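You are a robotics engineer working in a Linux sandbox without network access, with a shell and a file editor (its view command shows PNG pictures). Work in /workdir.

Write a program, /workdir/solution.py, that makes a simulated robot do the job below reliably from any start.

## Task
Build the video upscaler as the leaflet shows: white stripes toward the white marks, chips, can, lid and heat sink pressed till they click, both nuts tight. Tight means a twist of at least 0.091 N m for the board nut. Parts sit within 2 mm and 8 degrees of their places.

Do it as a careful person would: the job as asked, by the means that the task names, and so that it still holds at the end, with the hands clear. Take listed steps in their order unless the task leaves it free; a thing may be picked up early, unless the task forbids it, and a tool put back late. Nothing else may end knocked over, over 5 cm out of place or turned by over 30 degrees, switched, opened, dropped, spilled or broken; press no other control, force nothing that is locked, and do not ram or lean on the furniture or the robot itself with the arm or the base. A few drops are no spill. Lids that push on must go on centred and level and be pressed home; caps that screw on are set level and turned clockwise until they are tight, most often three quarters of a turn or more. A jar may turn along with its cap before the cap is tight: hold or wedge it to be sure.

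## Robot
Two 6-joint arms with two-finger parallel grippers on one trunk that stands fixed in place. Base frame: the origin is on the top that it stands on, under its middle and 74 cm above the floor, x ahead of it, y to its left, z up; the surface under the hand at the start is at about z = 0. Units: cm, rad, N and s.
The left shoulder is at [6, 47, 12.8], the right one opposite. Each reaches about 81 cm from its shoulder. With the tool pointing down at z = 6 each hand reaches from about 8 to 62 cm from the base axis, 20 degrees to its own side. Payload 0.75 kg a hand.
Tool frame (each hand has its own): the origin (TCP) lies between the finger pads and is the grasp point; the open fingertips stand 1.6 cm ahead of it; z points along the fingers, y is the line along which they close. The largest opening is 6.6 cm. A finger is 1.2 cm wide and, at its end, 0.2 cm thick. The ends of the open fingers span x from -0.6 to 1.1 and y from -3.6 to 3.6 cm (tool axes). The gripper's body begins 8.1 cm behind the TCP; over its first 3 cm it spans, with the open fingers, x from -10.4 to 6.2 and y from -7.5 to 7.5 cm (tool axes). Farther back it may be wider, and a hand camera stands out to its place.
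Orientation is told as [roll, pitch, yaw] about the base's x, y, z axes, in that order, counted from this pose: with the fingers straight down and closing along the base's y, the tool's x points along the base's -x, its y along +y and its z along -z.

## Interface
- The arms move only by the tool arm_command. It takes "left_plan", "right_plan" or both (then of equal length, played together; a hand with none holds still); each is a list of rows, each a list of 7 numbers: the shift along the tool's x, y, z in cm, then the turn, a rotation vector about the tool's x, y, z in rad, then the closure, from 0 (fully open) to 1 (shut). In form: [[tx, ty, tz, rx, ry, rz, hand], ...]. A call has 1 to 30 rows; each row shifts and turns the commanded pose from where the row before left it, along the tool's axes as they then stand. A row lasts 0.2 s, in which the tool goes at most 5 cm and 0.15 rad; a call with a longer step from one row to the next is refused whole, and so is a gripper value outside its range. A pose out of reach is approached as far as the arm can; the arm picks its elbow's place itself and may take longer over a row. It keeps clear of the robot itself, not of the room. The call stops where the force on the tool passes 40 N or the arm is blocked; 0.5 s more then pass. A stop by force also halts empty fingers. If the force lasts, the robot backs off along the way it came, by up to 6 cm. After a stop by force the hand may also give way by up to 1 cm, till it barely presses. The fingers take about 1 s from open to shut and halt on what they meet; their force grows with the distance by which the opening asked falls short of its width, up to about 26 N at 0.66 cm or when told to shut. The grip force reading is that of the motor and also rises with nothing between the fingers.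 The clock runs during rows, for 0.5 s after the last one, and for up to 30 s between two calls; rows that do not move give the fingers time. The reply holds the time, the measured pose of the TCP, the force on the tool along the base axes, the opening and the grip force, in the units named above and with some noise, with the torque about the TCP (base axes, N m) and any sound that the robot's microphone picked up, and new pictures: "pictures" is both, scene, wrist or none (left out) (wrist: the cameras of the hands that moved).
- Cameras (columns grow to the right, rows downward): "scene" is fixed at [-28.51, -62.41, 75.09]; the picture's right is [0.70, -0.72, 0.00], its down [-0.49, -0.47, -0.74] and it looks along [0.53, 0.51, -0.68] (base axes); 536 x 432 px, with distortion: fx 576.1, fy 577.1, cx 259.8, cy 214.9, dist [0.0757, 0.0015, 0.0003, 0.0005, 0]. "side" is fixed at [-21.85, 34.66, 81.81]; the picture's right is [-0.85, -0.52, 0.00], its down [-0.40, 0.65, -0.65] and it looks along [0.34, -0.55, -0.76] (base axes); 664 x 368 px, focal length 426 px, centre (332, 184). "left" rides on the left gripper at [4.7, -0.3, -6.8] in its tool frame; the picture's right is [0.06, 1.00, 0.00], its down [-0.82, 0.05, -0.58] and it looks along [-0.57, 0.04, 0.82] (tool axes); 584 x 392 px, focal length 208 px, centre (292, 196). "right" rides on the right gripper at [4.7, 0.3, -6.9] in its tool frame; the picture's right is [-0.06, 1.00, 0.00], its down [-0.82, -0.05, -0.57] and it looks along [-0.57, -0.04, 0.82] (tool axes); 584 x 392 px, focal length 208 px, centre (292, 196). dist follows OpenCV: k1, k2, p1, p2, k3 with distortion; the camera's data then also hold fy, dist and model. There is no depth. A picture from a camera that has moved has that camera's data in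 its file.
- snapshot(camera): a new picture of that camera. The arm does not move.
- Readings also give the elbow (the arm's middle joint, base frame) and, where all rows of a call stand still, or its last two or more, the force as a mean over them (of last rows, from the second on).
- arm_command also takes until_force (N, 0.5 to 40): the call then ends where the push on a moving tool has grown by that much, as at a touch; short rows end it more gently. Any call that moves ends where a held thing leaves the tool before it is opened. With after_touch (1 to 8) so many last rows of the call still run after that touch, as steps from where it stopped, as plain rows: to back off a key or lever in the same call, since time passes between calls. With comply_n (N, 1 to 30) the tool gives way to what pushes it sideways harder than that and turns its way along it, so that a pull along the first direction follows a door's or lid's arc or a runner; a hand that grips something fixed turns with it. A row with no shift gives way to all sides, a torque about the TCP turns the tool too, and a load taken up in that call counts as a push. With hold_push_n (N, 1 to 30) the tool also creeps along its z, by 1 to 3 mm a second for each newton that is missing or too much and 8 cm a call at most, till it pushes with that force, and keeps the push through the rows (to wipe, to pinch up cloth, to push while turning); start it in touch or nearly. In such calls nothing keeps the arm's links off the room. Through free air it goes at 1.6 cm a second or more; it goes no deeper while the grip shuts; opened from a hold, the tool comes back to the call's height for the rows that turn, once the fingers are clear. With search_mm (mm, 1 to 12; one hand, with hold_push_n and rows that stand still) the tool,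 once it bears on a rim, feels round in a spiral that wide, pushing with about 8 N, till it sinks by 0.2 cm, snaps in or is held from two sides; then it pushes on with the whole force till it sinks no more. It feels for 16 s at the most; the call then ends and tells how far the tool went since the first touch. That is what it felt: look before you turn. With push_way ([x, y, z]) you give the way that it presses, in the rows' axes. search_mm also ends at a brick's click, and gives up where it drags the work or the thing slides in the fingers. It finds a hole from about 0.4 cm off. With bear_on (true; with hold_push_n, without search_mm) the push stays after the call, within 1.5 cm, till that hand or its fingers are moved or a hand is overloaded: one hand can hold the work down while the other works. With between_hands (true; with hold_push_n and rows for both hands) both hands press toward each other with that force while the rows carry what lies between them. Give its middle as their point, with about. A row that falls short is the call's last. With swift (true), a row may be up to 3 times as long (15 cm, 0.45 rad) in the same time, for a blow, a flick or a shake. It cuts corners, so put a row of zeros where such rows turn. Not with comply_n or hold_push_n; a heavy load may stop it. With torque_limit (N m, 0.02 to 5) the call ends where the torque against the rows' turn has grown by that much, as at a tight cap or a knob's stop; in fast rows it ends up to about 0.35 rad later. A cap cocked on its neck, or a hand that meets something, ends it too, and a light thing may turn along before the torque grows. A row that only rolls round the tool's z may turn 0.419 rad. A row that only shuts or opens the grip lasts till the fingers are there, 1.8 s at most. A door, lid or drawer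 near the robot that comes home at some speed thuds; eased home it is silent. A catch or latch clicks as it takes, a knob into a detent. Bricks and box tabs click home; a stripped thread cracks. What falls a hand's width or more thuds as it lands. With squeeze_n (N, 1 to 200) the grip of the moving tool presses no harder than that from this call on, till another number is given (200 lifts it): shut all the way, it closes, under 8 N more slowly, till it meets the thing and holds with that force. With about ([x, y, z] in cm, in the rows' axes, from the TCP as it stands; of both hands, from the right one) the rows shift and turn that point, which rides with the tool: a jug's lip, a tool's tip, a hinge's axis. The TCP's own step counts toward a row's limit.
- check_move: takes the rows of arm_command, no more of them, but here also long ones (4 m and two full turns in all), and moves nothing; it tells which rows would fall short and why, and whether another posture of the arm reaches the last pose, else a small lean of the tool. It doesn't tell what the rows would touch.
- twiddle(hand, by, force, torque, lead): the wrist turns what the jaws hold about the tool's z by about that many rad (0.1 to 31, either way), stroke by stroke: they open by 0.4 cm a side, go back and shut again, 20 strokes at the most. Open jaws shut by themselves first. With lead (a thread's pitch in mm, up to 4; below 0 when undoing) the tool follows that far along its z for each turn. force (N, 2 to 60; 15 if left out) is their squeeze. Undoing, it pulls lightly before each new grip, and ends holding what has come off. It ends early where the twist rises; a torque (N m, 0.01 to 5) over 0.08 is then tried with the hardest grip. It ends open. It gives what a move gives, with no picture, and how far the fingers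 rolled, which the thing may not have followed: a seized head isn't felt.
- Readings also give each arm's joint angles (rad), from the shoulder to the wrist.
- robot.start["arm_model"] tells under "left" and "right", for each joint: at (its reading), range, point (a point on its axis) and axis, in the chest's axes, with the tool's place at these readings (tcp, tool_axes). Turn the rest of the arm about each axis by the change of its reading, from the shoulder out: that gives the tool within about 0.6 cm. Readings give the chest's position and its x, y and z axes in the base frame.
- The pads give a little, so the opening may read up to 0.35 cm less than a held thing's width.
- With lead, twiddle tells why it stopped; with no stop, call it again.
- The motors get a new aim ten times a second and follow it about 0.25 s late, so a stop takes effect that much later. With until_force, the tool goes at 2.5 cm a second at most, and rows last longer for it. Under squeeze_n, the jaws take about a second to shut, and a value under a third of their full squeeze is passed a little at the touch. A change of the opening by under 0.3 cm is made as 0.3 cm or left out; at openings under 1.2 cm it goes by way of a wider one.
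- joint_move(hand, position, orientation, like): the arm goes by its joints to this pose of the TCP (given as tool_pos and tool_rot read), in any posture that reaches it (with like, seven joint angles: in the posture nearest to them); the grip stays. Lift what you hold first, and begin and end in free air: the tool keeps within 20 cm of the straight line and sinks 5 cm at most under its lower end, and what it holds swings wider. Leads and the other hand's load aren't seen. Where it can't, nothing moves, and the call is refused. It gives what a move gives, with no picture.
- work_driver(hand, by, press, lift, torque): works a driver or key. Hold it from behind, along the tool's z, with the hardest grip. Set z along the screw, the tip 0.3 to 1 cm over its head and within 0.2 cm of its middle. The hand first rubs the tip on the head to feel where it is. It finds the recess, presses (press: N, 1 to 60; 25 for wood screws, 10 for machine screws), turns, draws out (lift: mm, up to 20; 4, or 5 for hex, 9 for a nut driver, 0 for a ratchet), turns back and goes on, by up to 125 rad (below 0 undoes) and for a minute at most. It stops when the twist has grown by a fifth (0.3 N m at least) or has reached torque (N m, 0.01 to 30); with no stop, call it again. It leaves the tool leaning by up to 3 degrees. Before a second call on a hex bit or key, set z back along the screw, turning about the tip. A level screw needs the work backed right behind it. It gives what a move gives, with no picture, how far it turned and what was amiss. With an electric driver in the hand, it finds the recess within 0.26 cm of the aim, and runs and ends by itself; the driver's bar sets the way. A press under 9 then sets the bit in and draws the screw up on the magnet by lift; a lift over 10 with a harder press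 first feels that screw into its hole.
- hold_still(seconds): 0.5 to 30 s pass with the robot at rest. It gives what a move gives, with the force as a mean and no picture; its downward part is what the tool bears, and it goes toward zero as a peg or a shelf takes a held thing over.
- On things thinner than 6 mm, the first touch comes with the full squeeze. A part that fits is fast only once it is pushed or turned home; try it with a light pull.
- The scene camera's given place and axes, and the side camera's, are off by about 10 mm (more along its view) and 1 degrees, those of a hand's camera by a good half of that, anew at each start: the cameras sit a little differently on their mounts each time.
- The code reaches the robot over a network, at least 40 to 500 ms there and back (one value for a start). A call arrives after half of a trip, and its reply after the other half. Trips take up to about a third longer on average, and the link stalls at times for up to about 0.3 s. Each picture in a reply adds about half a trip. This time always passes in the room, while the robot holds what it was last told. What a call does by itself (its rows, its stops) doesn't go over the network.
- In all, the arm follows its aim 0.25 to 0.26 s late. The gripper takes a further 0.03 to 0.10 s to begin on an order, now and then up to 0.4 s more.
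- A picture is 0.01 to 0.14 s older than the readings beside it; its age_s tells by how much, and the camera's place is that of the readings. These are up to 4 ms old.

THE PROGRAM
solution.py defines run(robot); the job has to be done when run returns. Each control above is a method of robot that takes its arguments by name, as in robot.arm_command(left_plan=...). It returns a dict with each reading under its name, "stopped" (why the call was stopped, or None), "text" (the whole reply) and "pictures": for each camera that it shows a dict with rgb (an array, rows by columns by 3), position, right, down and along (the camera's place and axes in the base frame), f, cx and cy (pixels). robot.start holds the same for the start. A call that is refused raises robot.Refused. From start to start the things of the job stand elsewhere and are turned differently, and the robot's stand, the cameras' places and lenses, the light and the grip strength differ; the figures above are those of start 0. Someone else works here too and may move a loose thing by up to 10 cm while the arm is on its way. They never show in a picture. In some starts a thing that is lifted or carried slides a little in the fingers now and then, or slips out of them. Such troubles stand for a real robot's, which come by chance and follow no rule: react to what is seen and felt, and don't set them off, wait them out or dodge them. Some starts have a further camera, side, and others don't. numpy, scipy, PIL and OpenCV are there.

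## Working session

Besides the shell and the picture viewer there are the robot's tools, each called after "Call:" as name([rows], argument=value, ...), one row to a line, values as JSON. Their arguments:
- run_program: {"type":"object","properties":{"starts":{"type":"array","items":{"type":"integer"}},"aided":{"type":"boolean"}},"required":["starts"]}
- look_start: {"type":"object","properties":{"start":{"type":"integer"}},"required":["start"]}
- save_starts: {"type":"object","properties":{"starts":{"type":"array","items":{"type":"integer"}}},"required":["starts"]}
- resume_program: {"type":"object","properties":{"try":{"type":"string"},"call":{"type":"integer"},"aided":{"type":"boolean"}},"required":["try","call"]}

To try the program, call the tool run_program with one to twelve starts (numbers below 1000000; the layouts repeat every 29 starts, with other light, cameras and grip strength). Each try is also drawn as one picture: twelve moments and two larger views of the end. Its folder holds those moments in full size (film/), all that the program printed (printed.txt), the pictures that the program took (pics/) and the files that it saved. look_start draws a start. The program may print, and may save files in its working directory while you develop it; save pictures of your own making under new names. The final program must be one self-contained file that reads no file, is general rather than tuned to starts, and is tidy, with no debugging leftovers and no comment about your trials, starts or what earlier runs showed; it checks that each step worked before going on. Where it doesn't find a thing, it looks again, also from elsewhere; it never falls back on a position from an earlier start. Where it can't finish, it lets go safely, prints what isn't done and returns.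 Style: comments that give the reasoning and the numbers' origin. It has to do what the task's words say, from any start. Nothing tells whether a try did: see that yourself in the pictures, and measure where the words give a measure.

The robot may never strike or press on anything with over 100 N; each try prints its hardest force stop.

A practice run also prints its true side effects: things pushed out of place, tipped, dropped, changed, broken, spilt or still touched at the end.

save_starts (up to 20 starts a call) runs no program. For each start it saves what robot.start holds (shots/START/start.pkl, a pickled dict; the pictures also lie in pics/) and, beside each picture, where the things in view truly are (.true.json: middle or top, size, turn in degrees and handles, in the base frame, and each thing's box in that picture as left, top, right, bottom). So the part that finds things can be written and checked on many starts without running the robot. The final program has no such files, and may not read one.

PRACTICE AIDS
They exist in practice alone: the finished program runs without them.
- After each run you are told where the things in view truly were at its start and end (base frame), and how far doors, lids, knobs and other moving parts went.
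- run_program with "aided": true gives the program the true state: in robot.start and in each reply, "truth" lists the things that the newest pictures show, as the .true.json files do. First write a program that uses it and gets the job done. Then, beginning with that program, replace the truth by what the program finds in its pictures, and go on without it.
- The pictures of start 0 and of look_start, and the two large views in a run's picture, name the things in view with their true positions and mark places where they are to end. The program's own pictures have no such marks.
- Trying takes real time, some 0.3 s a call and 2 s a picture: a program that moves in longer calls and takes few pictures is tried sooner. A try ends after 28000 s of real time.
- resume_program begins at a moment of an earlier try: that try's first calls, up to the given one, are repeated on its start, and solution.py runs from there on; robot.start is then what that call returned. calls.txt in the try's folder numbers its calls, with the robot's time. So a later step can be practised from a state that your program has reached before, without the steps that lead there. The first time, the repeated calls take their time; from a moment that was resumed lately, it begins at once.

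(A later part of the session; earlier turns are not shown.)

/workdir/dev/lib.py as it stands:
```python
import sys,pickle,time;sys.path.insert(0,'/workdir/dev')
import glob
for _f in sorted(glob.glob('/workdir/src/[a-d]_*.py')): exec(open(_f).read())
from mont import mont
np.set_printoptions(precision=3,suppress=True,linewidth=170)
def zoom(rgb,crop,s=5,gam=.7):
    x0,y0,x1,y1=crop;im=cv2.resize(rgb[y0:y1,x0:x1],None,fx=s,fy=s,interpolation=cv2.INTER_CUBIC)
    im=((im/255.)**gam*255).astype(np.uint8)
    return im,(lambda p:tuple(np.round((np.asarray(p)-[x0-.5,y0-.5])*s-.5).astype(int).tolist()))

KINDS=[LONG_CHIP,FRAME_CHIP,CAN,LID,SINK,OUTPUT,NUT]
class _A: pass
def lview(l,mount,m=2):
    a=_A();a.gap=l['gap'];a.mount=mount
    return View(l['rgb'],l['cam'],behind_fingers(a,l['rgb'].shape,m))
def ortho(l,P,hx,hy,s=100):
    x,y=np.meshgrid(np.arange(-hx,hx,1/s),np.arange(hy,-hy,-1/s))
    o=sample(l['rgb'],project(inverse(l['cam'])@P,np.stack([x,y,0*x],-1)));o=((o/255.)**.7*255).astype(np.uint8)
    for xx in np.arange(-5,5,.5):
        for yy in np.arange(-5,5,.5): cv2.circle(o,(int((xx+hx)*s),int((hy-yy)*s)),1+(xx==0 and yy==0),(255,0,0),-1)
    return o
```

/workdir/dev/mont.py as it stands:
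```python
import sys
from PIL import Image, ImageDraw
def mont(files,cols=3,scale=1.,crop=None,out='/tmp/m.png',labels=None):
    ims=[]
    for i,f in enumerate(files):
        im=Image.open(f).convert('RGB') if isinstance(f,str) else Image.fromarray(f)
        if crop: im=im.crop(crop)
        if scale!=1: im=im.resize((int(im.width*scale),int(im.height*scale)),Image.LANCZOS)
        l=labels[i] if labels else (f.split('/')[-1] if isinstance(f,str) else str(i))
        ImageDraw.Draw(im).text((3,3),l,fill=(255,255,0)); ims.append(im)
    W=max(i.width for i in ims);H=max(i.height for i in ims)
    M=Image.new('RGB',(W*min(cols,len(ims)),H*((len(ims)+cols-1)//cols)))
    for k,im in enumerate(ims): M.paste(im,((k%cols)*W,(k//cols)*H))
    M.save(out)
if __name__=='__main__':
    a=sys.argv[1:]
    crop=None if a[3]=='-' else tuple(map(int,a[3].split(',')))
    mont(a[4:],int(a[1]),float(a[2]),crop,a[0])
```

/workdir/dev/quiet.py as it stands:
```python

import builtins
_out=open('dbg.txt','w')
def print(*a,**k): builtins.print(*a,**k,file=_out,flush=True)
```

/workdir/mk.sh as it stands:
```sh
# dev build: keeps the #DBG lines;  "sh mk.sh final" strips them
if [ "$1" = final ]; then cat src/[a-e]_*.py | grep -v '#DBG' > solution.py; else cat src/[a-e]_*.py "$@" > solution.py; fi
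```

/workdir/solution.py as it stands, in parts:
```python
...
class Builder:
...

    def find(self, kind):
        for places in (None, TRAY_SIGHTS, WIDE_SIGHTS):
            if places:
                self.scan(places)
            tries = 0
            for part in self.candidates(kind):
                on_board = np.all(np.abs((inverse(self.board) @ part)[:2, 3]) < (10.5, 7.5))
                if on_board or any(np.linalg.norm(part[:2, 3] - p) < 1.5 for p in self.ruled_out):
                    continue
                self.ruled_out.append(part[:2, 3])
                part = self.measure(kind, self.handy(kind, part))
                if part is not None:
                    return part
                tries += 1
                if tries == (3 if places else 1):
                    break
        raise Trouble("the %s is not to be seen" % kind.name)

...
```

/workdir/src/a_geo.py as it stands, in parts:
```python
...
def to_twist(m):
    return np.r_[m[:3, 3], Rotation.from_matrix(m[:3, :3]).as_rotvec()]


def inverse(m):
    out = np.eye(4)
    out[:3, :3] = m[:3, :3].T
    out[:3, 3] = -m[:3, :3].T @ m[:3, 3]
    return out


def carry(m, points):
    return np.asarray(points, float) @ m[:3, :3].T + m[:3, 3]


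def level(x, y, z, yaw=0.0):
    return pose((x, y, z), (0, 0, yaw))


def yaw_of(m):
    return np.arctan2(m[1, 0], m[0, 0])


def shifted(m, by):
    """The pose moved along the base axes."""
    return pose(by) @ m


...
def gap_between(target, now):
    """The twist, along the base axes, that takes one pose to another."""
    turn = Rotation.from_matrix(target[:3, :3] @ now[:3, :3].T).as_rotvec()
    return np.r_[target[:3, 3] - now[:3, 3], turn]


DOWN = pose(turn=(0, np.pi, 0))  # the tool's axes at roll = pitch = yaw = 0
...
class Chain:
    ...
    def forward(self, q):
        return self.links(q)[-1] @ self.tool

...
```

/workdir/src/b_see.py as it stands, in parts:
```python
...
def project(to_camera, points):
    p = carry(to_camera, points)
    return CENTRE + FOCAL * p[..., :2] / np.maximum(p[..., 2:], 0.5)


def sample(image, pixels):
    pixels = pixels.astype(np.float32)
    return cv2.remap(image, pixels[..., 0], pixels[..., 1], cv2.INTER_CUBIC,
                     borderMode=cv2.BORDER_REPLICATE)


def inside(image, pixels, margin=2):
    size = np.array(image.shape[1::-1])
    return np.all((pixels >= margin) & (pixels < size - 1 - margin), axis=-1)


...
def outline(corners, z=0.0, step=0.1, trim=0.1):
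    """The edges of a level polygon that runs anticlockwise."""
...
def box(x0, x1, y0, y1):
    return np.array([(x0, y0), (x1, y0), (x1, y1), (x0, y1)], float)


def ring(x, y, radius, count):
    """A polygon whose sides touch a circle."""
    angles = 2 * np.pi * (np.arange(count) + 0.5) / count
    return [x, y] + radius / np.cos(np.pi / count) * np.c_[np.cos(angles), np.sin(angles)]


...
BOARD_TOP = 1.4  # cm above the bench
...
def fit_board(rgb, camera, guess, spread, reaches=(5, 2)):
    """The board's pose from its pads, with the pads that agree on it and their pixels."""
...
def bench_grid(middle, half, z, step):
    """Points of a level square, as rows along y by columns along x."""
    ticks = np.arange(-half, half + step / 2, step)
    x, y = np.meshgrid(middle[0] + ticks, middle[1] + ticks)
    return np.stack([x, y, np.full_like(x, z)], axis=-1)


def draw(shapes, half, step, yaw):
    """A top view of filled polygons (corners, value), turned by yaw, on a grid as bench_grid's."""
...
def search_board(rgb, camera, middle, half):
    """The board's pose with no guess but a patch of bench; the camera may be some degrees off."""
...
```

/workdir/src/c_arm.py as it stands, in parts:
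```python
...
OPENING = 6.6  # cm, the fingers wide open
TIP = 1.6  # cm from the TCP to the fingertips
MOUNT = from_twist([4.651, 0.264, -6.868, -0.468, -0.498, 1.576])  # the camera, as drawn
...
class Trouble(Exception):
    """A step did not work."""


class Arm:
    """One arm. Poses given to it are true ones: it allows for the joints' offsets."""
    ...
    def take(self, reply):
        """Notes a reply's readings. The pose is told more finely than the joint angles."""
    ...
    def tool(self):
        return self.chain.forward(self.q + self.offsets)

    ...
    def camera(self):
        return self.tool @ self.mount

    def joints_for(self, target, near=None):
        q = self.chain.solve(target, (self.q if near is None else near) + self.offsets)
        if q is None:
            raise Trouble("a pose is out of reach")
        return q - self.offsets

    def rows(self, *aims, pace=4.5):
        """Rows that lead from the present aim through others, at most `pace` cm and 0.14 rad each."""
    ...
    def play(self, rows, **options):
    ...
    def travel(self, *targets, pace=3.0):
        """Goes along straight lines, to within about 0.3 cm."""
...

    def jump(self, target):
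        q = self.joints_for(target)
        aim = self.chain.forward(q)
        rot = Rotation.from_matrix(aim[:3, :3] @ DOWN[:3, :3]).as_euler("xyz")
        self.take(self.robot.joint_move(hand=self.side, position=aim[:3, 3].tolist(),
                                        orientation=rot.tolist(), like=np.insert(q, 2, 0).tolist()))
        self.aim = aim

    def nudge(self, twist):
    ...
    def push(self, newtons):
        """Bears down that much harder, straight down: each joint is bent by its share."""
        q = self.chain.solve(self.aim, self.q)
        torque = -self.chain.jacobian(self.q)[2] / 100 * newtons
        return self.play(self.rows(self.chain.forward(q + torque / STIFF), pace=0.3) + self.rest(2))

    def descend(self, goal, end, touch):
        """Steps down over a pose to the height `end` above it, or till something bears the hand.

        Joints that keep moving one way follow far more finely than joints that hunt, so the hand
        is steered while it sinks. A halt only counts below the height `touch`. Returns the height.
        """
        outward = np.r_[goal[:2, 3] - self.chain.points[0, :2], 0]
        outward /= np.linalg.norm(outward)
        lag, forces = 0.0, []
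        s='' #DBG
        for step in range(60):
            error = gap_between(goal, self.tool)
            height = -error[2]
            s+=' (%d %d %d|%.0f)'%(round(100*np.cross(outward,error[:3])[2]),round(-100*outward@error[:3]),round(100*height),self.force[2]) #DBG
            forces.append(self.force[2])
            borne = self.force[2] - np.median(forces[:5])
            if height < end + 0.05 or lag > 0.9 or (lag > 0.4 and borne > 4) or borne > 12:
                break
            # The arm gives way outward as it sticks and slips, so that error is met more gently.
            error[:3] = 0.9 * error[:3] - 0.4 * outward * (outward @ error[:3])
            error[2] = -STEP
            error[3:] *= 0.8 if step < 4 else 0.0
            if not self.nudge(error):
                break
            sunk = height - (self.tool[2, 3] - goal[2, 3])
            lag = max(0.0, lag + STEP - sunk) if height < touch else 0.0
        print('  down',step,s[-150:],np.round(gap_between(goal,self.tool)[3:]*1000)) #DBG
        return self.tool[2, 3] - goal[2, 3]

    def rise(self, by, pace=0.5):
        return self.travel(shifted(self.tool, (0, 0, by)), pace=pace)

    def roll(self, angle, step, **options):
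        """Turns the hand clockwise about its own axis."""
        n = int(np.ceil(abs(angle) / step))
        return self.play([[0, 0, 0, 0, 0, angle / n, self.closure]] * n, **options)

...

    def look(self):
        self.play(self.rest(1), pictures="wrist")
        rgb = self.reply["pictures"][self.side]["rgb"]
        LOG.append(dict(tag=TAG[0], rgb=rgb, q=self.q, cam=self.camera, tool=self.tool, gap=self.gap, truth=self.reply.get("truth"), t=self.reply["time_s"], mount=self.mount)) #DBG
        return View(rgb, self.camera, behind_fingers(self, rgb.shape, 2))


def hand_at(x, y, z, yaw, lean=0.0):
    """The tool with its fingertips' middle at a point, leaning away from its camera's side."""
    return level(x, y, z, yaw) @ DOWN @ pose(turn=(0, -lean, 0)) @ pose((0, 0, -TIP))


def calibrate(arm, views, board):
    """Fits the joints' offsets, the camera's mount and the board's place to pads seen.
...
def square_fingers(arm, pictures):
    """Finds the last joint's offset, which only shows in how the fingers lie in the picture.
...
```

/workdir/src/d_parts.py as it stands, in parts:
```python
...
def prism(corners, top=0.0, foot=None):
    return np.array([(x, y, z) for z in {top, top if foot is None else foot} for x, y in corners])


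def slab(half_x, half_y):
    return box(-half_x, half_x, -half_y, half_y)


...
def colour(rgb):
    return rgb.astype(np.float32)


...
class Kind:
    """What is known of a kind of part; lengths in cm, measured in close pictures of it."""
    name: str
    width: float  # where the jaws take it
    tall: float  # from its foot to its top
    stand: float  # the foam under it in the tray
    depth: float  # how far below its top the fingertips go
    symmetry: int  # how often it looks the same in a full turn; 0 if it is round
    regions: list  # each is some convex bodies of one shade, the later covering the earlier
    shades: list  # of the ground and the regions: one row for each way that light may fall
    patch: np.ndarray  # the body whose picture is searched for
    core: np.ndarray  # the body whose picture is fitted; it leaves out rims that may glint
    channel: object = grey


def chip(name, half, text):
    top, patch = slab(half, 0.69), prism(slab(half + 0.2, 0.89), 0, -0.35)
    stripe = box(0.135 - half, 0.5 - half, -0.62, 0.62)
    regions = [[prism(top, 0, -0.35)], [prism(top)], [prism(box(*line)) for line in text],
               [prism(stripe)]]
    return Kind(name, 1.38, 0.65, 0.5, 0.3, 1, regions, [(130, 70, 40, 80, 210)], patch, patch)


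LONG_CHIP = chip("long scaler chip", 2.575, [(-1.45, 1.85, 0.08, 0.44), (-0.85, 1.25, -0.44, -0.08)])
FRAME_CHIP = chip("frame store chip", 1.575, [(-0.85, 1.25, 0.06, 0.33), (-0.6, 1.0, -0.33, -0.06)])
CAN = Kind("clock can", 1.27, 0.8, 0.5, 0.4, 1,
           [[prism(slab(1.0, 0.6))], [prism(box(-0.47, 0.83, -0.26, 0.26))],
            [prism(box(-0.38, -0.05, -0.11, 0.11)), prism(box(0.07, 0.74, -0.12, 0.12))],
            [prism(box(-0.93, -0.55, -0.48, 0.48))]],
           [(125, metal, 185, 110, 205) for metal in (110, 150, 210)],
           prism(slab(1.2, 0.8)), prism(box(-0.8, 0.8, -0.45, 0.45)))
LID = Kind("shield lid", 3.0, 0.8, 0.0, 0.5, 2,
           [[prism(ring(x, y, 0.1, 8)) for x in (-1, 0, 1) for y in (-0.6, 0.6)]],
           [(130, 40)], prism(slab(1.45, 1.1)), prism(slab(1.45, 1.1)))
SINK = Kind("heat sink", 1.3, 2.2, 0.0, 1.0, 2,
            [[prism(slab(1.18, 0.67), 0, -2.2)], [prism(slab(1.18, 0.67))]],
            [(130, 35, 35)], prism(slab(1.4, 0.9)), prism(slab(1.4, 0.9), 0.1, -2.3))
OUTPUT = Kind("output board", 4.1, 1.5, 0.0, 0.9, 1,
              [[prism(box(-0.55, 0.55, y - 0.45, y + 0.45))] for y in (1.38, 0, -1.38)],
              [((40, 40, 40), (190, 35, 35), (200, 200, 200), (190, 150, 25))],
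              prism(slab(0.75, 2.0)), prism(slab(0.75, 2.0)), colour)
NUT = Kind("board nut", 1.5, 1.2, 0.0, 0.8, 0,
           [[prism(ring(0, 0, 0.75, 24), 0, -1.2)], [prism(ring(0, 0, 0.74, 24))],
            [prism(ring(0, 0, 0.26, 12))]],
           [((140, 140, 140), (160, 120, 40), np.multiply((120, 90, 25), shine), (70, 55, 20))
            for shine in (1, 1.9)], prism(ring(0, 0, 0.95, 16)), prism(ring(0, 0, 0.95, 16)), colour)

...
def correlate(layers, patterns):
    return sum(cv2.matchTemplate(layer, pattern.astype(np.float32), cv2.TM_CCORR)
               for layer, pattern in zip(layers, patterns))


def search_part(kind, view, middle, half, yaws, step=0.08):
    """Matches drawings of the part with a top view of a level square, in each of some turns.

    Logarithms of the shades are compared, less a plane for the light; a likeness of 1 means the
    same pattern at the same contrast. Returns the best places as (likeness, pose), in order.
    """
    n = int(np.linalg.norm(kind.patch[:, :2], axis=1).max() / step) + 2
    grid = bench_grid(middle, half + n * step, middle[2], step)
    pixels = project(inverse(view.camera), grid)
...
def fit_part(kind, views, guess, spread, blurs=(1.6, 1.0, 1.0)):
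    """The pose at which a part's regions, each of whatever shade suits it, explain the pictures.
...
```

View /workdir/dev/o.png

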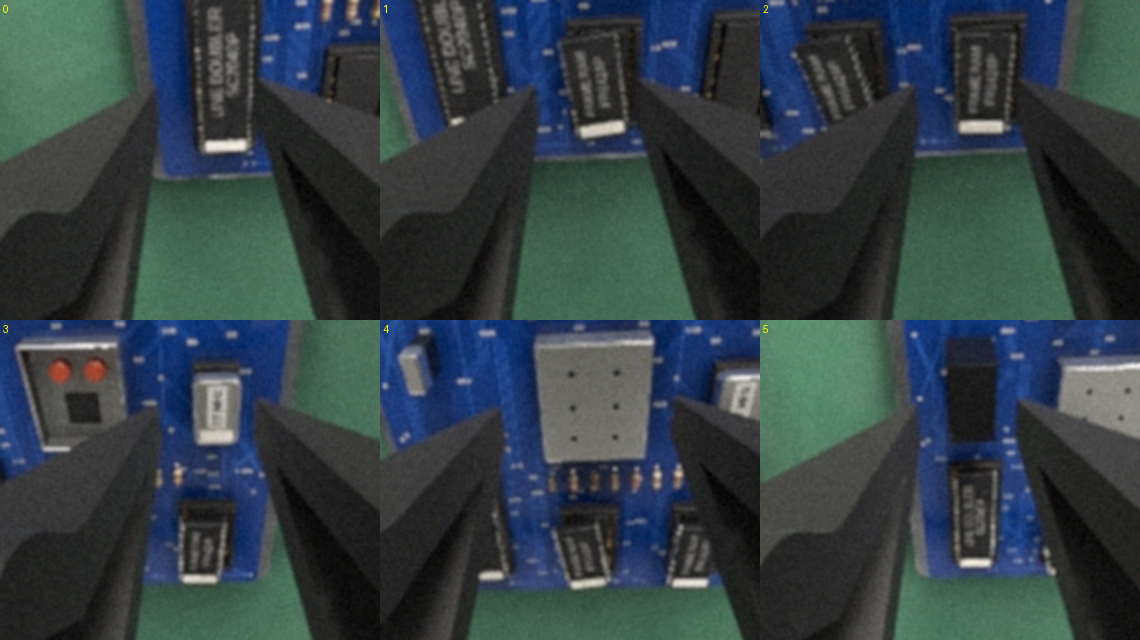

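```bash
cd /workdir; cp -r src dev/src_022; python3 - <<'EOF'
import re
p='src/d_parts.py';s=open(p).read()
s=s.replace('''    core: np.ndarray  # the body whose picture is fitted; it leaves out rims that may glint
    channel: object = grey
''','''    core: np.ndarray  # the body whose picture is fitted; it leaves out rims that may glint
    least: float  # the likeness from close by that other things stay under
    channel: object = grey
''')
s=s.replace('''    return Kind(name, 1.38, 0.65, 0.5, 0.3, 1, regions, [(130, 70, 40, 80, 210)], patch, patch)''',
'''    shades = [(ground, 70, 40, 80, 210) for ground in (130, 65)]
    return Kind(name, 1.38, 0.65, 0.5, 0.3, 1, regions, shades, patch, patch, 0.7)''')
s=s.replace('''           [(125, metal, 185, 110, 205) for metal in (110, 150, 210)],
           prism(slab(1.2, 0.8)), prism(box(-0.8, 0.8, -0.45, 0.45)))''','''           [(ground, metal, 185, 110, 205) for metal in (110, 150, 210) for ground in (125, 75)],
           prism(slab(1.2, 0.8)), prism(box(-0.8, 0.8, -0.45, 0.45)), 0.62)''')
s=s.replace('''[(130, 40)], prism(slab(1.45, 1.1)), prism(slab(1.45, 1.1)))''','''[(130, 40)], prism(slab(1.45, 1.1)), prism(slab(1.45, 1.1)), 0.55)''')
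s=s.replace('''            [(130, 35, 35)], prism(slab(1.4, 0.9)), prism(slab(1.4, 0.9), 0.1, -2.3))''','''            [(130, 35, 35), (75, 35, 35)],
            prism(slab(1.4, 0.9)), prism(slab(1.4, 0.9), 0.1, -2.3), 0.75)''')
s=s.replace('''prism(slab(0.75, 2.0)), prism(slab(0.75, 2.0)), colour)''','''prism(slab(0.75, 2.0)), prism(slab(0.75, 2.0)), 0.7, colour)''')
s=s.replace('''           [((140, 140, 140), (160, 120, 40), np.multiply((120, 90, 25), shine), (70, 55, 20))
            for shine in (1, 1.9)], prism(ring(0, 0, 0.95, 16)), prism(ring(0, 0, 0.95, 16)), colour)''','''           [(ground, (160, 120, 40), np.multiply((120, 90, 25), shine), (70, 55, 20))
            for shine in (1, 1.9) for ground in ((140, 140, 140), (50, 115, 80), (30, 50, 125))],
           prism(ring(0, 0, 0.95, 16)), prism(ring(0, 0, 0.95, 16)), 0.68, colour)''')
open(p,'w').write(s)

p='src/c_arm.py';s=open(p).read()
s=s.replace('''    """A step did not work."""

''','''    """A step did not work; it may be tried again."""


class Stuck(Trouble):
    """Trying again would not help, or would do harm."""

''')
s=s.replace('''    def jump(self, target):
        q = self.joints_for(target)
        aim = self.chain.forward(q)
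        rot = Rotation.from_matrix(aim[:3, :3] @ DOWN[:3, :3]).as_euler("xyz")
        self.take(self.robot.joint_move(hand=self.side, position=aim[:3, 3].tolist(),
                                        orientation=rot.tolist(), like=np.insert(q, 2, 0).tolist()))
        self.aim = aim
''','''    def reset_aim(self):
        """Names the aim outright, in free air. Rows only shift it, so it is unknown at the start
        and after a stop."""
        turn = Rotation.from_matrix(self.aim[:3, :3] @ DOWN[:3, :3]).as_euler("xyz")
        before=self.tool #DBG
        self.take(self.robot.joint_move(hand=self.side, position=self.aim[:3, 3].tolist(),
                                        orientation=turn.tolist(),
                                        like=np.insert(self.q, 2, 0).tolist()))
        print('  reset',gap_between(self.tool,before),self.reply['stopped']) #DBG
''')
s=s.replace("borne = self.force[2] - np.median(forces[:5])","borne = self.force[2] - min(np.median(forces[:5]), 6)")
s=s.replace('''    def look(self):''','''    def let_go(self, gap, rise):
        """Takes its weight off the work, opens and rises."""
        if self.force[2] > 6:
            self.push(3 - self.force[2])
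        self.grip(min(gap, OPENING))
        self.rise(rise)

    def look(self):''')
open(p,'w').write(s)
EOF
cat > src/e_job.py <<'EOF'
# ----------------------------------------------------------------------------------------- job
@dataclass
class Step:
    """A part's place: its top's middle in the board's frame when it is home (cm)."""
    kind: Kind
    place: tuple
    rim: float  # how much higher it stands where it has missed its seat and rests on top
    entered: float  # below this height it has found its seat

    @property
    def seat(self):
        return level(*self.place)


STEPS = [Step(LONG_CHIP, (-5.0, 4.0, 0.8), 0.44, 0.3),
         Step(FRAME_CHIP, (-6.2, 0.0, 0.8), 0.44, 0.3),
         Step(FRAME_CHIP, (-6.2, -4.0, 0.8), 0.44, 0.3),
         Step(CAN, (-0.4, -4.2, 1.0), 0.31, 0.2),
         Step(LID, (-0.2, -0.2, 0.8), 0.74, 0.4),
         Step(SINK, (1.4, 4.2, 2.6), 1.51, 0.5),
         Step(OUTPUT, (6.8, 0.0, 2.3), 0.73, 0.2),
         Step(NUT, (6.8, 4.4, 2.16), 0.61, 0.72),
         Step(NUT, (6.8, -4.4, 2.16), 0.61, 0.72)]
TRAY_FLOOR = 0.4  # cm above the bench
CLEAR = 4.7  # cm above the bench: what is carried this high passes over all parts
SPARE = 1.6  # cm by which the fingers open wider than a part
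FLAT = [0.3, 0.3, 0, 0, 0, 0.1]  # a fit of place and turn alone
AHEAD = np.pi / 2  # the hand's yaw with its camera toward the right shoulder
STROKE = 2.4
TIGHT = 0.091
TRAY_SIGHTS = [(14, -7), (13, -15), (13, -22), (13, -29)]
WIDE_SIGHTS = [(22, -28), (4, -28), (22, -18), (6, -18), (19, -9), (17, 2), (17, 10)]


def over(part, height, back=0.0, off_axis=0.3):
    """The hand over a part, the middle of its fingertips (0.3 cm off its axis) at that height."""
    return part @ hand_at(off_axis - back, 0, height, np.pi)


def cross_sights(views, poses):
    """Corrects the guessed height of a part to where two cameras' lines of sight meet."""
    rays = [p[:3, 3] - v.camera[:3, 3] for v, p in zip(views, poses)]
    first, second = (ray / ray[2] for ray in rays)
    apart = first - second
    return shifted(poses[1], second * (apart @ (poses[1] - poses[0])[:3, 3]) / (apart @ apart))


def handy(kind, part):
    """The same pose of a symmetric part, told so that the hand need turn least."""
    off = yaw_of(part) + AHEAD
    if not kind.symmetry:
        return part @ level(0, 0, 0, -off)
    period = 2 * np.pi / kind.symmetry
    return part @ level(0, 0, 0, -period * np.round(off / period))


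def recognise(kind, view, guess, half):
    """The likeness and exact pose of a part close to a guess, its stripe at either end."""
    turns = np.arange(-0.25, 0.26, 0.05) if kind.symmetry else np.zeros(1)
    if kind.symmetry == 1:
        turns = np.r_[turns, turns + np.pi]
    likeness, part = search_part(kind, view, guess[:3, 3], half, yaw_of(guess) + turns, 0.05)[0]
    return likeness, fit_part(kind, [view], part, FLAT)[0]


class Builder:
    def __init__(self, robot):
        self.robot, self.arm = robot, Arm(robot, "right")
        self.board = None
        self.slid = np.zeros(3)  # how far the board has been slid
        self.done = []
        self.scans, self.ruled_out = [], []
        self.held = None  # the kind of part in the fingers
        self.taken = None  # the hand's pose where it first took the present part

    def go(self, target, clear=CLEAR):
        """Goes up, across and down, the fingertips at least `clear` above the bench between."""
        top = max(clear + TIP, target[2, 3])
        corners = [shifted(p, (0, 0, max(0, top - p[2, 3]))) for p in (self.arm.tool, target)]
        if not self.arm.travel(*corners, target):
            raise Trouble(self.arm.reply["stopped"])

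    # ---- the board

    def make_room(self):
        """Takes the left hand away where it starts over the work, and the right one there."""
        left = Arm(self.robot, "left")
        if left.tool[1, 3] < 30:
            left.play(left.rows(left.chain.forward(left.q + [0, -0.3, 0.2, 0, 0, 0])))
            left.travel(hand_at(26, 42, 26, 0))
        self.go(hand_at(18, -25, 18, AHEAD))
        self.arm.reset_aim()

    def find_board(self):
        for x, y in ((17, 1), (17, 7), (17, -6), (21, 3), (14, 10), (15, -12), (17, 15)):
            self.go(hand_at(x, y, 13, AHEAD))
            view = self.arm.look()
            board, pads, pixels = search_board(view.rgb, view.camera, (x, y), 12)
            print('find_board',len(pads),to_twist(board)) #DBG
            if len(pads) >= 14:
                self.board = level(*board[:2, 3], BOARD_TOP, yaw_of(board))
                return view, board, pads, pixels
        raise Trouble("the board is not to be seen")

    def survey(self):
        """Finds the board and, with its pads as marks, how the arm and its camera really stand."""
        arm = self.arm
        arm.offsets, arm.mount, arm.closure = np.zeros(6), MOUNT, 0.0
        view, board, pads, pixels = self.find_board()
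        sights, pictures = [(arm.q, pads, pixels)], [view.rgb]
        x, y = max(board[0, 3], 16), min(board[1, 3], 4)
        for dx, dy, z, yaw, lean in ((0, 0, 7, 0, 0), (-2, -4, 6, 0.5, 0.25),
                                     (4, -4, 7, -0.5, -0.25), (4, -8, 12, 0, 0.35),
                                     (-2, -9, 6, -0.3, 0), (3, -1, 9, 0.7, -0.3)):
            arm.travel(hand_at(x + dx, y + dy, z, AHEAD + yaw, lean))
            view = arm.look()
            pictures.append(view.rgb)
            _, pads, pixels = fit_board(view.rgb, view.camera, board, [1, 1, 1, 0.05, 0.05, 0.05])
            if len(pads) < 20:
                _, pads, pixels = search_board(view.rgb, view.camera, board[:2, 3], 3)
            if len(pads) >= 14:
                sights.append((arm.q, pads, pixels))
            board, miss = calibrate(arm, sights, board)
        found = square_fingers(arm, pictures)
        print('survey',len(sights),round(miss,2),round(found,2),arm.offsets,to_twist(inverse(MOUNT)@arm.mount),to_twist(board)) #DBG
        if len(sights) < 5 or miss > 0.5 or found < 0.3:
            raise Trouble("the pictures of the board do not agree")
        self.board = board

    def approach(self, where, clear=CLEAR):
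        """Goes to a pose in the board's frame and measures the board from there.

        What the readings are off by in this posture then cancels. Returns the view.
        """
        for _ in range(3):
            flat = level(*self.board[:2, 3], BOARD_TOP, yaw_of(self.board))
            target = flat @ where
            far = np.linalg.norm(target[:2, 3] - self.arm.tool[:2, 3]) > 1
            self.go(target, clear if far else 0)
            view = self.arm.look()
            spread = [0.5, 0.5, 0.05, 0.003, 0.003, 0.05]
            board, pads, _ = fit_board(view.rgb, view.camera, flat, spread)
            print('  board',len(pads),to_twist(inverse(flat)@board)) #DBG
            if len(pads) >= 7:
                self.board = board
                return view
            self.find_board()
            if np.linalg.norm((self.board - flat)[:2, 3]) > 2 and self.cramped(np.zeros(3)) > 1.2:
                raise Trouble("the board has been moved out of easy reach")
        raise Trouble("the board is not to be seen from close by")

    def scan(self, places):
        self.scans, self.ruled_out = [], []
        self.arm.closure = 0.0
        for x, y in places:
            self.go(hand_at(x, y, 13, AHEAD))
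            self.scans.append(self.arm.look())

    def cramped(self, shifts):
        """By how many cm the seats left would be out of easy reach, were the board shifted."""
        seats = carry(self.board, [step.place for step in STEPS[len(self.done):]])
        seats = (seats + shifts[..., None, :])[..., :2]
        # Beyond 55 cm from the shoulder the elbow is nearly straight; the gripper needs 9 cm
        # from the trunk's axis, and 3.5 more allow for the joints' offsets.
        far = np.linalg.norm(seats - self.arm.chain.points[0, :2], axis=-1).max(axis=-1) - 55
        near = 12.5 - np.linalg.norm(seats, axis=-1).min(axis=-1)
        return np.maximum(far, 0) + np.maximum(near, 0)

    def covered(self, shifts):
        """How many square cm of other things the board would run into, were it shifted."""
        middle, yaw, step = self.board[:2, 3], yaw_of(self.board), 0.5
        grid = bench_grid(middle, 24, 0, step)
        free = draw([(slab(10.6, 7.6), 1)], 24, step, yaw) > 0
        for view in self.scans:
            pixels = project(inverse(view.camera), grid)
            r, g, b = cv2.split(sample(colour(view.rgb), pixels))
            free |= inside(view.rgb, pixels) & (g - np.maximum(r, b) > 0.05 * (g + 20))
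        cells = correlate([np.float32(~free)], [draw([(slab(10.5, 7.5), 1)], 14, step, yaw)])
        i, j = (np.clip(np.round(shifts[..., k] / step).astype(int), -20, 20) + 20 for k in (0, 1))
        return cells[j, i] * step ** 2

    def bring_board_near(self):
        """Where seats are out of easy reach, slides the board as little as will do."""
        shifts = bench_grid((0, 0), 10, 0, 0.5).reshape(-1, 3)
        for _ in range(2):
            if self.cramped(np.zeros(3)) < 1.2:
                return
            self.scan([TRAY_SIGHTS[0], TRAY_SIGHTS[1], (17, 2)])
            cost = (self.cramped(shifts) + 0.1 * np.linalg.norm(shifts, axis=1)
                    + 0.2 * self.covered(shifts))
            shift = shifts[cost.argmin()]
            print('cramped',self.cramped(np.zeros(3)),self.cramped(shift),self.covered(shift),shift) #DBG
            self.scans = []
            if np.linalg.norm(shift) < 1:
                return
            self.slide_board(shift)

    def slide_board(self, shift):
        """Slides the board by the header, or by the jack block once that stands over it."""
        arm = self.arm
        width, top = (OUTPUT.width, 2.3) if len(self.done) > 6 else (2.6, 0.8)
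        arm.closure = 1 - (width + SPARE) / OPENING
        self.approach(over(level(6.8, 0, top), 2.0))
        before, grasp = self.board, over(self.board @ level(6.8, 0, top), -0.45)
        arm.travel(shifted(grasp, (0, 0, 1.5)), pace=1)
        arm.descend(grasp, 0, 0.6)
        arm.grip(0)
        print('slide gap',arm.gap) #DBG
        if abs(arm.gap - width) < 0.4:
            arm.travel(shifted(arm.tool, shift), pace=0.4)
        arm.let_go(width + SPARE, 2)
        self.find_board()
        self.slid[:2] += (self.board - before)[:2, 3]

    # ---- the parts

    def on_board(self, part):
        return np.all(np.abs((inverse(self.board) @ part)[:2, 3]) < (10.0, 7.0))

    def candidates(self, kind, astray):
        """Where the scans show something like the part, the likeliest first.

        A part that has gone astray is looked for on the board too, and there first, as it would
        be in the way there.
        """
        turns = np.arange(0, 2 * np.pi / kind.symmetry, 0.15) if kind.symmetry else [0.0]
        found = []
        for view in self.scans:
            middle = (*view.camera[:2, 3] + (0, 4), TRAY_FLOOR + kind.stand + kind.tall)
            found += [(likeness, part) for likeness, part in search_part(kind, view, middle, 16, turns)
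                      if likeness > 0.5 and not self.on_board(part)]
            if astray and np.linalg.norm(view.camera[:2, 3] - self.board[:2, 3]) < 15:
                middle = (*self.board[:2, 3], BOARD_TOP + 0.4 + kind.tall)
                found += [(likeness + 0.15, part)
                          for likeness, part in search_part(kind, view, middle, 11, turns)
                          if likeness > 0.5 and self.on_board(part)]
        found.sort(key=lambda f: -f[0])
        print(' cand',kind.name,' | '.join('%.2f %s %d'%(s,P[:2,3].round(1),np.degrees(yaw_of(P))) for s,P in found[:5])) #DBG
        return [part for _, part in found]

    def measure(self, kind, part):
        """Looks closely from two places. Returns the part's pose, or None if it is not there."""
        views, poses = [], []
        self.arm.closure = 1 - (kind.width + SPARE) / OPENING
        for back, height in ((3.5, 3.6), (0.0, 2.0)):
            self.go(over(part, height, back), min(CLEAR, part[2, 3] + height))
            views.append(self.arm.look())
            likeness, part = recognise(kind, views[-1], part, 1.8)
            print(' measure %.2f'%likeness,part[:3,3],round(np.degrees(yaw_of(part)),1)) #DBG
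            if likeness < kind.least - 0.15:
                return None
            poses.append(part)
        likeness, part = recognise(kind, views[-1], cross_sights(views, poses), 0.3)
        # What it lies on tells a low part from a tall one of like outline.
        low, high = (BOARD_TOP, 3.7) if self.on_board(part) else (0, TRAY_FLOOR + kind.stand)
        print(' crossed %.2f'%likeness,part[:3,3]) #DBG
        fits = likeness > kind.least and low - 0.35 < part[2, 3] - kind.tall < high + 0.4
        return part if fits else None

    def find(self, kind, astray):
        """Goes by the last scan, then scans the tray anew, then all the bench within reach."""
        fitted = [carry(self.board, step.place)[:2] for step in self.done]
        near = TRAY_SIGHTS + [(17, 2)] * astray
        for places, tries in (([], 1), (near, 4), (WIDE_SIGHTS, 6)):
            if places:
                self.scan(places)
            for part in self.candidates(kind, astray or places is WIDE_SIGHTS):
                if tries and all(np.linalg.norm(part[:2, 3] - p) > 1.5 for p in self.ruled_out + fitted):
                    tries -= 1
                    self.ruled_out.append(part[:2, 3])
                    part = self.measure(kind, handy(kind, part))
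                    if part is not None:
                        return part
        raise Trouble("the %s is not to be seen" % kind.name)

    def check_grip(self, kind):
        """The pads give, so the opening reads up to 0.35 cm short."""
        if not -0.35 < self.arm.gap - kind.width < 0.25:
            self.held = None
            raise Trouble("the %s is not in the fingers" % kind.name)

    def pick(self, kind, part):
        """Takes a part and lifts it. Returns its pose in the tool's frame."""
        arm = self.arm
        grasp = over(part, -kind.depth, off_axis=0.3 if kind.symmetry else 0.0)
        arm.travel(shifted(grasp, (0, 0, 1.4)), pace=1)
        if arm.descend(grasp, 0, kind.depth + 0.15) > kind.depth / 2:
            raise Trouble("the fingers do not get round the %s" % kind.name)
        arm.grip(0)
        self.check_grip(kind)
        before=part #DBG
        part, explained = fit_part(kind, [arm.look()], part, FLAT)
        grip = inverse(arm.tool) @ part
        print(' pick z %.2f'%part[2,3],'closing',to_twist(inverse(before)@part)[[0,1,5]],'held',to_twist(inverse(before)@grasp@grip),round(explained,2),arm.gap) #DBG
        self.held = kind
        if self.taken is None:
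            self.taken = arm.tool
        arm.rise(1)
        return grip

    def put_down(self):
        """Lays what the fingers still hold back where it came from, and gets clear."""
        arm, kind = self.arm, self.held
        if kind and arm.gap > kind.width - 0.35:
            self.go(shifted(self.taken, (0, 0, 2)), CLEAR + kind.tall)
            arm.descend(self.taken, -0.8, 1.0)
        self.held = None
        arm.let_go(arm.gap + SPARE, 3)
        self.go(level(*arm.tool[:2, 3], 0) @ hand_at(0, 0, 10, AHEAD))
        arm.reset_aim()
        self.scans = []

    def insert(self, step, grip):
        """Carries a part to its seat and lowers it till it has entered."""
        arm, kind = self.arm, step.kind
        for dx, dy in ((0, 0), (0, 0), (0, 0.06), (0, -0.06), (0.08, 0), (-0.08, 0)):
            hover = step.seat @ level(0, 0, step.rim + 1.5) @ inverse(grip)
            view = self.approach(hover, CLEAR + kind.tall - kind.depth)
            self.check_grip(kind)
            now, explained = fit_part(kind, [view], arm.tool @ grip, [0.3, 0.05, 0, 0, 0, 0.03])
            slip = to_twist(inverse(arm.tool @ grip) @ now)
            print('  in hand',slip[[0,1,5]],round(explained,2),arm.gap) #DBG
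            if np.linalg.norm(slip[:2]) > 0.08:
                raise Trouble("the %s has slid in the fingers" % kind.name)
            goal = self.board @ step.seat @ level(dx, dy, 0) @ inverse(grip)
            height = arm.descend(goal, -0.1, step.rim + 0.15)
            self.check_grip(kind)
            if height < step.entered:
                self.held = None
                return
            arm.rise(0.8)
        raise Trouble("the %s does not enter its seat" % kind.name)

    def feel(self, step):
        """Rests the shut fingertips on a part. Returns how far above home its top is."""
        arm = self.arm
        self.approach(over(step.seat, 2.0))
        arm.grip(0)
        home = over(self.board @ step.seat, 0)
        arm.travel(shifted(home, (0, 0, 1.5)), pace=0.5)
        return arm.descend(home, -0.35, step.entered + 0.3)

    def press(self, step):
        """Presses a part home with the shut fingertips, till it clicks."""
        arm, clicks = self.arm, self.arm.clicks
        height = self.feel(step)
        if not -0.25 < height < step.entered + 0.03:
            raise Trouble("the %s is not in its seat" % step.kind.name)
        s='' #DBG
        for _ in range(14):
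            if arm.clicks > clicks or arm.force[2] > 33 or not arm.push(3):
                break
            s+=' (%d %d %d|%.0f)'%(*np.round(-gap_between(over(self.board@step.seat,0),arm.tool)[:3]*100),arm.force[2]) #DBG
        height = arm.tool[2, 3] - over(self.board @ step.seat, 0)[2, 3]
        print('  press',s[-100:],round(height,2),arm.force,arm.clicks-clicks) #DBG
        arm.let_go(0, 2.5)
        # A click may go unheard; a part that lies level with its seat under 33 N is home too.
        if arm.clicks == clicks and height > 0.1:
            raise Trouble("the %s does not click" % step.kind.name)

    def turn_nut(self):
        """Screws the held nut down stroke by stroke. Returns the greatest twist that it took."""
        arm = self.arm
        arm.roll(STROKE / 2, 0.2)
        idle = arm.twist()
        arm.push(-3)
        best, firm = 0.0, 0
        for stroke in range(26):
            arm.grip(2.3)
            arm.roll(-STROKE, 0.4)
            arm.grip(0)
            self.check_grip(NUT)
            end = arm.q[5] + STROKE
            if arm.roll(STROKE, 0.2, torque_limit=0.06):
                continue
            while arm.q[5] < end - 0.1 and best < 1.55 * TIGHT:
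                arm.roll(0.12, 0.12)
                twist = arm.twist() - idle
                best, firm = max(best, twist), firm + (twist > 1.15 * TIGHT)
                print('  creep',stroke,round(end-arm.q[5],2),round(twist,3),round(idle,3)) #DBG
            if best >= 1.55 * TIGHT or firm >= 8:
                break
            arm.roll(end - arm.q[5], 0.2)
        print('  nut',stroke,arm.tool[:3,3]) #DBG
        return best

    def tighten(self, step):
        arm = self.arm
        twist = self.turn_nut()
        arm.grip(2.5)
        arm.rise(3.5)
        arm.reset_aim()
        height = self.feel(step)
        print('  nut height',round(height,2),round(twist,3)) #DBG
        arm.let_go(0, 2.5)
        if twist < 0.05 and abs(height) > 0.3:
            raise Trouble("the nut has not caught the thread")
        if twist < 1.15 * TIGHT or abs(height) > 0.3:
            raise Stuck("the nut stops %.1f cm short, at a twist of %.2f N m" % (height, twist))

    def fit(self, step, astray):
        arm, kind = self.arm, step.kind
        self.bring_board_near()
        grip = self.pick(kind, self.find(kind, astray))
        clicks = arm.clicks
        self.insert(step, grip)
        if kind is NUT:
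            self.tighten(step)
            return
        arm.let_go(kind.width + SPARE, kind.depth + 1.8)
        if kind is not OUTPUT and arm.clicks == clicks:
            self.press(step)

    def persist(self, action, tries):
        """Runs action(again) till it works; in between, it lays down what it holds."""
        for attempt in range(tries):
            try:
                if attempt:
                    self.put_down()
                return action(attempt > 0)
            except Stuck:
                raise
            except (Trouble, self.robot.Refused) as trouble:
                print("Trouble:", trouble)
                self.arm.look();print('  TRUTH',self.arm.reply['time_s'],[(u['name'][:6],u['centre'],u['yaw'],u['tilt']) for u in self.arm.reply.get('truth',[]) if u['name']==TAG[0] or 'upsc' in u['name']]) #DBG
        raise Stuck("%d tries have failed" % tries)

    def build(self):
        self.make_room()
        TAG[0]='survey' #DBG
        self.persist(lambda again: self.survey(), 3)
        for step in STEPS:
            TAG[0]=step.kind.name;print('==',step.kind.name,self.arm.reply['time_s']) #DBG
            self.taken = None
            self.persist(lambda again: self.fit(step, again), 6)
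            self.done.append(step)
        TAG[0]='end' #DBG
        if np.linalg.norm(self.slid) > 3:
            self.persist(lambda again: self.slide_board(-self.slid), 3)
        self.go(hand_at(17, -3, 14, AHEAD));self.arm.grip(OPENING);self.arm.look() #DBG

    def withdraw(self):
        if self.held or self.arm.tool[2, 3] < CLEAR + TIP:
            self.put_down()
        self.go(hand_at(18, -25, 18, AHEAD))


def run(robot):
    np.set_printoptions(precision=3,suppress=True,linewidth=200) #DBG
    builder = Builder(robot)
    for action in (builder.build, builder.withdraw):
        try:
            action()
        except (Trouble, robot.Refused) as trouble:
            print("Stopped:", trouble)
        except Exception: import traceback;print(traceback.format_exc()) #DBG
    left = [step.kind.name for step in STEPS[len(builder.done):]]
    print("Not done: " + ", ".join(left) if left else "All parts are fitted.")
    import pickle;pickle.dump((LOG,builder.board,None,builder.arm.offsets,builder.arm.mount),open('log.pkl','wb')) #DBG
    print('END',builder.arm.reply['time_s']) #DBG
EOF
sed -i 's/def search_part(kind, view, middle, half, yaws, step=0.08)/def search_part(kind, view, middle, half, yaws, step=0.1)/' src/d_parts.py
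cat > dev/v4.py <<'EOF'
exec(open('dev/lib.py').read());exec(open('src/e_job.py').read())
for run,idx in (('022_start3',(0,7,12,60)),('022_start9',(0,12))):
    LOG,board,_,off,mount=pickle.load(open('runs/%s/log.pkl'%run,'rb'))
    for i in idx:
        l=LOG[i];v=lview(l,mount)
        B,pads,_=search_board(v.rgb,v.camera,(17,1),12);print(i,len(pads))
        for k in KINDS:
            t=time.time()
            turns = np.arange(0, 2 * np.pi / k.symmetry, 0.15) if k.symmetry else [0.0]
            r=search_part(k,v,(*B[:2,3],B[2,3]+.4+k.tall),11,turns)
            print('  ',k.name[:6],' | '.join('%.2f %s %d'%(s,(inverse(B)@P)[:2,3].round(1),np.degrees(yaw_of(inverse(B)@P))) for s,P in r),round(time.time()-t,1))
EOF
python3 dev/v4.py
```

```text
0 51
   long s 0.62 [-5.4  3.7] -1 | 0.60 [-10.   -3.8] 178 | 0.54 [ 2.6 -3.1] 92 | 0.54 [-3.9 -0.6] 178 0.4
   frame  0.71 [-6.4  3.7] -1 | 0.68 [-6.5 -0.1] -1 | 0.68 [-9.  -3.8] 178 | 0.68 [-6.5 -3.9] -1 0.3
   clock  0.70 [-5.4 -1.6] 169 | 0.68 [7.6 4.6] 33 | 0.68 [1.1 5.1] 100 | 0.68 [-2.8 -2.4] -87 0.2
   shield 0.30 [-4.8  4. ] 178 | 0.27 [-0.7  4.9] 178 | 0.26 [-8.5  2.6] 92 | 0.26 [-4.1 -6.2] -173 0.1
   heat s 0.67 [-5.2 -3.5] 178 | 0.67 [-5.8 -0.4] 83 | 0.65 [ 6.5 -0.2] 100 | 0.63 [ 0.6 -3.9] 178 0.2
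   output 0.29 [-1.   0.3] 83 | 0.27 [-1.1 -1. ] 83 | 0.25 [-7.2 -3.9] -95 | 0.23 [-7.2 -0.1] -104 0.4
   board  0.47 [-0.4 -0.3] 83 | 0.35 [-6.4 -3.8] 83 | 0.33 [ 0.9 -0.4] 83 | 0.32 [-6.5  0. ] 83 0.0
7 36
   long s 0.64 [ 4.  -0.8] 2 | 0.61 [5.6 2.5] -126 | 0.59 [8.3 6.2] 53 | 0.58 [ 3.5 -7.8] -92 0.3
   frame  0.67 [7.7 5.3] 53 | 0.66 [ 3.1 -6.8] -92 | 0.64 [ 3.7 -4.3] 87 | 0.64 [ 3.  -0.9] 2 0.3
   clock  0.71 [-5.  -1.9] 173 | 0.70 [-1.7 -5.8] -23 | 0.69 [-2.4 -2.5] 95 | 0.68 [-6.1  1.3] 2 0.2
   shield 0.30 [-5.3  3.7] -178 | 0.29 [-4.7 -5. ] 173 | 0.29 [-4.   3.7] -178 | 0.26 [ 0.6 -6.2] -178 0.2
   heat s 0.69 [ 1.5 -4.2] -178 | 0.62 [5.5 9.4] 173 | 0.61 [7.8 9.3] 173 | 0.61 [-2.4 -0.6] 95 0.2
   output 0.25 [-0.6 -1.1] 79 | 0.22 [-2.  -0.9] 87 | 0.20 [-0.6  0.2] 87 | 0.18 [11.4 10.5] 19 0.4
   board  0.51 [ 0.4 -0.5] 87 | 0.33 [ 1.6 -1.1] 87 | 0.29 [-0.1 -4.2] 87 | 0.29 [1.6 0.2] 87 0.0
12 49
   long s 0.58 [-9.9 -0.2] -177 | 0.57 [-9.9 -4. ] -177 | 0.56 [-3.9  0. ] -177 | 0.54 [ 2.7 -3.1] 88 0.4
   frame  0.71 [-6.4  0. ] 3 | 0.70 [-6.4 -4. ] -5 | 0.67 [-8.9 -3.9] -177 | 0.65 [-8.9 -0.1] -177 0.4
   clock  0.70 [ 2.9 -5.7] -5 | 0.65 [-2.1 -4. ] -177 | 0.65 [-5.6 -1.6] 173 | 0.65 [-0.9  0.6] 11 0.2
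   shield 0.29 [5.8 6.9] -177 | 0.27 [-5.7 -4.1] -177 | 0.26 [-3.7  5.5] 96 | 0.26 [-2.4  3.7] 173 0.1
   heat s 0.69 [-5.8 -0.2] 88 | 0.64 [ 0.4 -3.7] -177 | 0.63 [ 5.6 -4.4] -100 | 0.62 [-5.8 -3.8] 88 0.2
   output 0.26 [-1.2 -0.8] 80 | 0.25 [-7.2  0. ] -108 | 0.23 [-7.2 -3.7] -108 | 0.20 [-1.1  0.5] 88 0.4
   board  0.46 [-0.2 -0.3] 88 | 0.34 [1.1 0.5] 88 | 0.31 [-6.4 -3.7] 88 | 0.30 [-6.4  0.1] 88 0.0
60 22
   long s 0.68 [-10.   -3.5] 174 | 0.67 [-9.7 -0. ] -177 | 0.53 [ 1.2 10.3] -99 | 0.53 [ 2.4 -3.1] 29 0.4
   frame  0.80 [-6.2  0.2] 3 | 0.74 [-8.7  0. ] -177 | 0.73 [-6.4 -3.8] 3 | 0.73 [-9.  -3.8] -177 0.3
   clock  0.80 [-0.1 -4.1] 174 | 0.77 [1.4 0.4] -82 | 0.74 [-0.9 -1.2] 3 | 0.74 [ 0.9 -1.2] 174 0.2
   shield 0.60 [-0.  -0.2] -177 | 0.31 [6.7 5.9] 122 | 0.26 [5.7 4.3] 174 | 0.25 [-6.6 -1.7] -168 0.2
   heat s 0.75 [1.4 4.5] -177 | 0.71 [ 8.5 -4.4] 88 | 0.65 [ 3.  -0.3] 88 | 0.62 [ 5.5 -0.5] 88 0.2
   output 0.94 [6.7 0. ] 3 | 0.48 [8.2 1.4] 88 | 0.46 [ 8.2 -1.4] -91 | 0.41 [-7.1 -3.6] -108 0.4
   board  0.84 [ 6.8 -4.5] 88 | 0.81 [6.7 4.5] 88 | 0.66 [ 6.7 -1.5] 88 | 0.55 [6.6 1.6] 88 0.0
0 34
   long s 0.56 [0.6 6.4] 100 | 0.55 [0.1 8.1] -87 | 0.53 [2.  8.3] -78 | 0.52 [3.7 8.4] -78 0.4
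   frame  0.66 [0.9 5.4] 92 | 0.64 [1.  2.9] -87 | 0.55 [ 4.6 -6.3] -87 | 0.53 [-4.2 -3.5] -87 0.4
   clock  0.63 [ 1.  10.8] 178 | 0.63 [  7.5 -10.3] 24 | 0.60 [-9.4 10.3] 143 | 0.58 [-5.3 -5.3] -1 0.2
   shield 0.28 [-7.5  5.2] -173 | 0.27 [-7.5 10.7] -173 | 0.26 [ 8.5 -8.2] -138 | 0.24 [11.  -7.3] 178 0.2
   heat s 0.67 [  8.  -10.7] -155 | 0.65 [ 9.6 -5.9] -173 | 0.62 [-6.   8.5] -173 | 0.62 [-10.6  10.5] 143 0.2
   output 0.41 [11.  -9.3] 178 | 0.39 [ 9.7 -9.2] -173 | 0.36 [ 8.4 -9.6] -155 | 0.33 [ 1.5 10.6] 84 0.4
   board  0.47 [ 0.3 -0.1] 92 | 0.32 [1.6 0.6] 92 | 0.24 [ 0.2 10.6] 92 | 0.24 [-5.6  0.5] 92 0.0
12 54
   long s 0.55 [-5.2  4. ] 3 | 0.51 [-10.9   5.8] -82 | 0.51 [-9.9 -0.1] -176 | 0.50 [-9.7  4. ] 174 0.4
   frame  0.64 [-0.2 -4. ] -4 | 0.60 [-6.2  3.8] 3 | 0.59 [-6.4  0.1] 3 | 0.58 [-8.9 -0. ] -176 0.3
   clock  0.60 [ 6.  10.9] 88 | 0.57 [5.4 8.5] -176 | 0.56 [ 5.3 -3.2] -168 | 0.56 [2.7 8.4] 3 0.2
   shield 0.30 [ 1.8 10.2] 97 | 0.29 [ 0.4 11. ] 97 | 0.29 [0.7 9.5] 97 | 0.28 [ -0.8 -11. ] -142 0.2
   heat s 0.63 [ 0.4 -3.6] -176 | 0.63 [6.4 0. ] 88 | 0.57 [ 0.7 -8.8] -168 | 0.57 [-10.8   6.6] -176 0.2
   output 0.42 [7.7 8.1] 3 | 0.31 [5.9 8.2] -90 | 0.30 [5.9 9.7] -90 | 0.29 [-3.6 10.1] -4 0.4
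   board  0.49 [-0.1 -0.2] 88 | 0.33 [1.  0.5] 88 | 0.32 [-6.4  0.2] 88 | 0.28 [-0.6 -3.9] 88 0.0
```

```bash
cd /workdir; python3 - <<'EOF'
p='src/e_job.py';s=open(p).read()
def rep(a,b):
    global s
    assert s.count(a)==1,a
    s=s.replace(a,b)
rep('''        self.taken = None  # the hand's pose where it first took the present part
''','''        self.taken = None  # the hand's pose where it first took the present part
        self.astray = False  # that part has been taken and not been laid back
''')
rep("found += [(likeness + 0.15, part)","found += [(likeness, part)")
rep('''        A part that has gone astray is looked for on the board too, and there first, as it would
        be in the way there.
''','''        A part that has gone astray is looked for on the board too.
''')
rep('''    def find(self, kind, astray):''','''    def find(self, kind):''')
rep("[(17, 2)] * astray","[(17, 2)] * self.astray")
rep("self.candidates(kind, astray or places is WIDE_SIGHTS)","self.candidates(kind, self.astray or places is WIDE_SIGHTS)")
rep('''        self.held = kind
''','''        self.held, self.astray = kind, True
''')
rep('''            arm.descend(self.taken, -0.8, 1.0)
''','''            arm.descend(self.taken, -0.8, 1.0)
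            self.astray = False
''')
rep("def fit(self, step, astray):","def fit(self, step):")
rep("self.find(kind, astray))","self.find(kind))")
rep('"""Runs action(again) till','"""Runs an action till')
rep("return action(attempt > 0)","return action()")
rep("lambda again: self.survey()","self.survey")
rep("self.taken = None\n            self.persist(lambda again: self.fit(step, again), 6)","self.taken, self.astray = None, False\n            self.persist(lambda: self.fit(step), 6)")
rep("lambda again: self.slide_board","lambda: self.slide_board")
open(p,'w').write(s)
EOF
sh mk.sh dev/quiet.py; python3 -c "import solution"; rm -f dbg.txt; python3 -m pyflakes solution.py 2>&1 | head
```

```text
python3.13: No module named pyflakes
```

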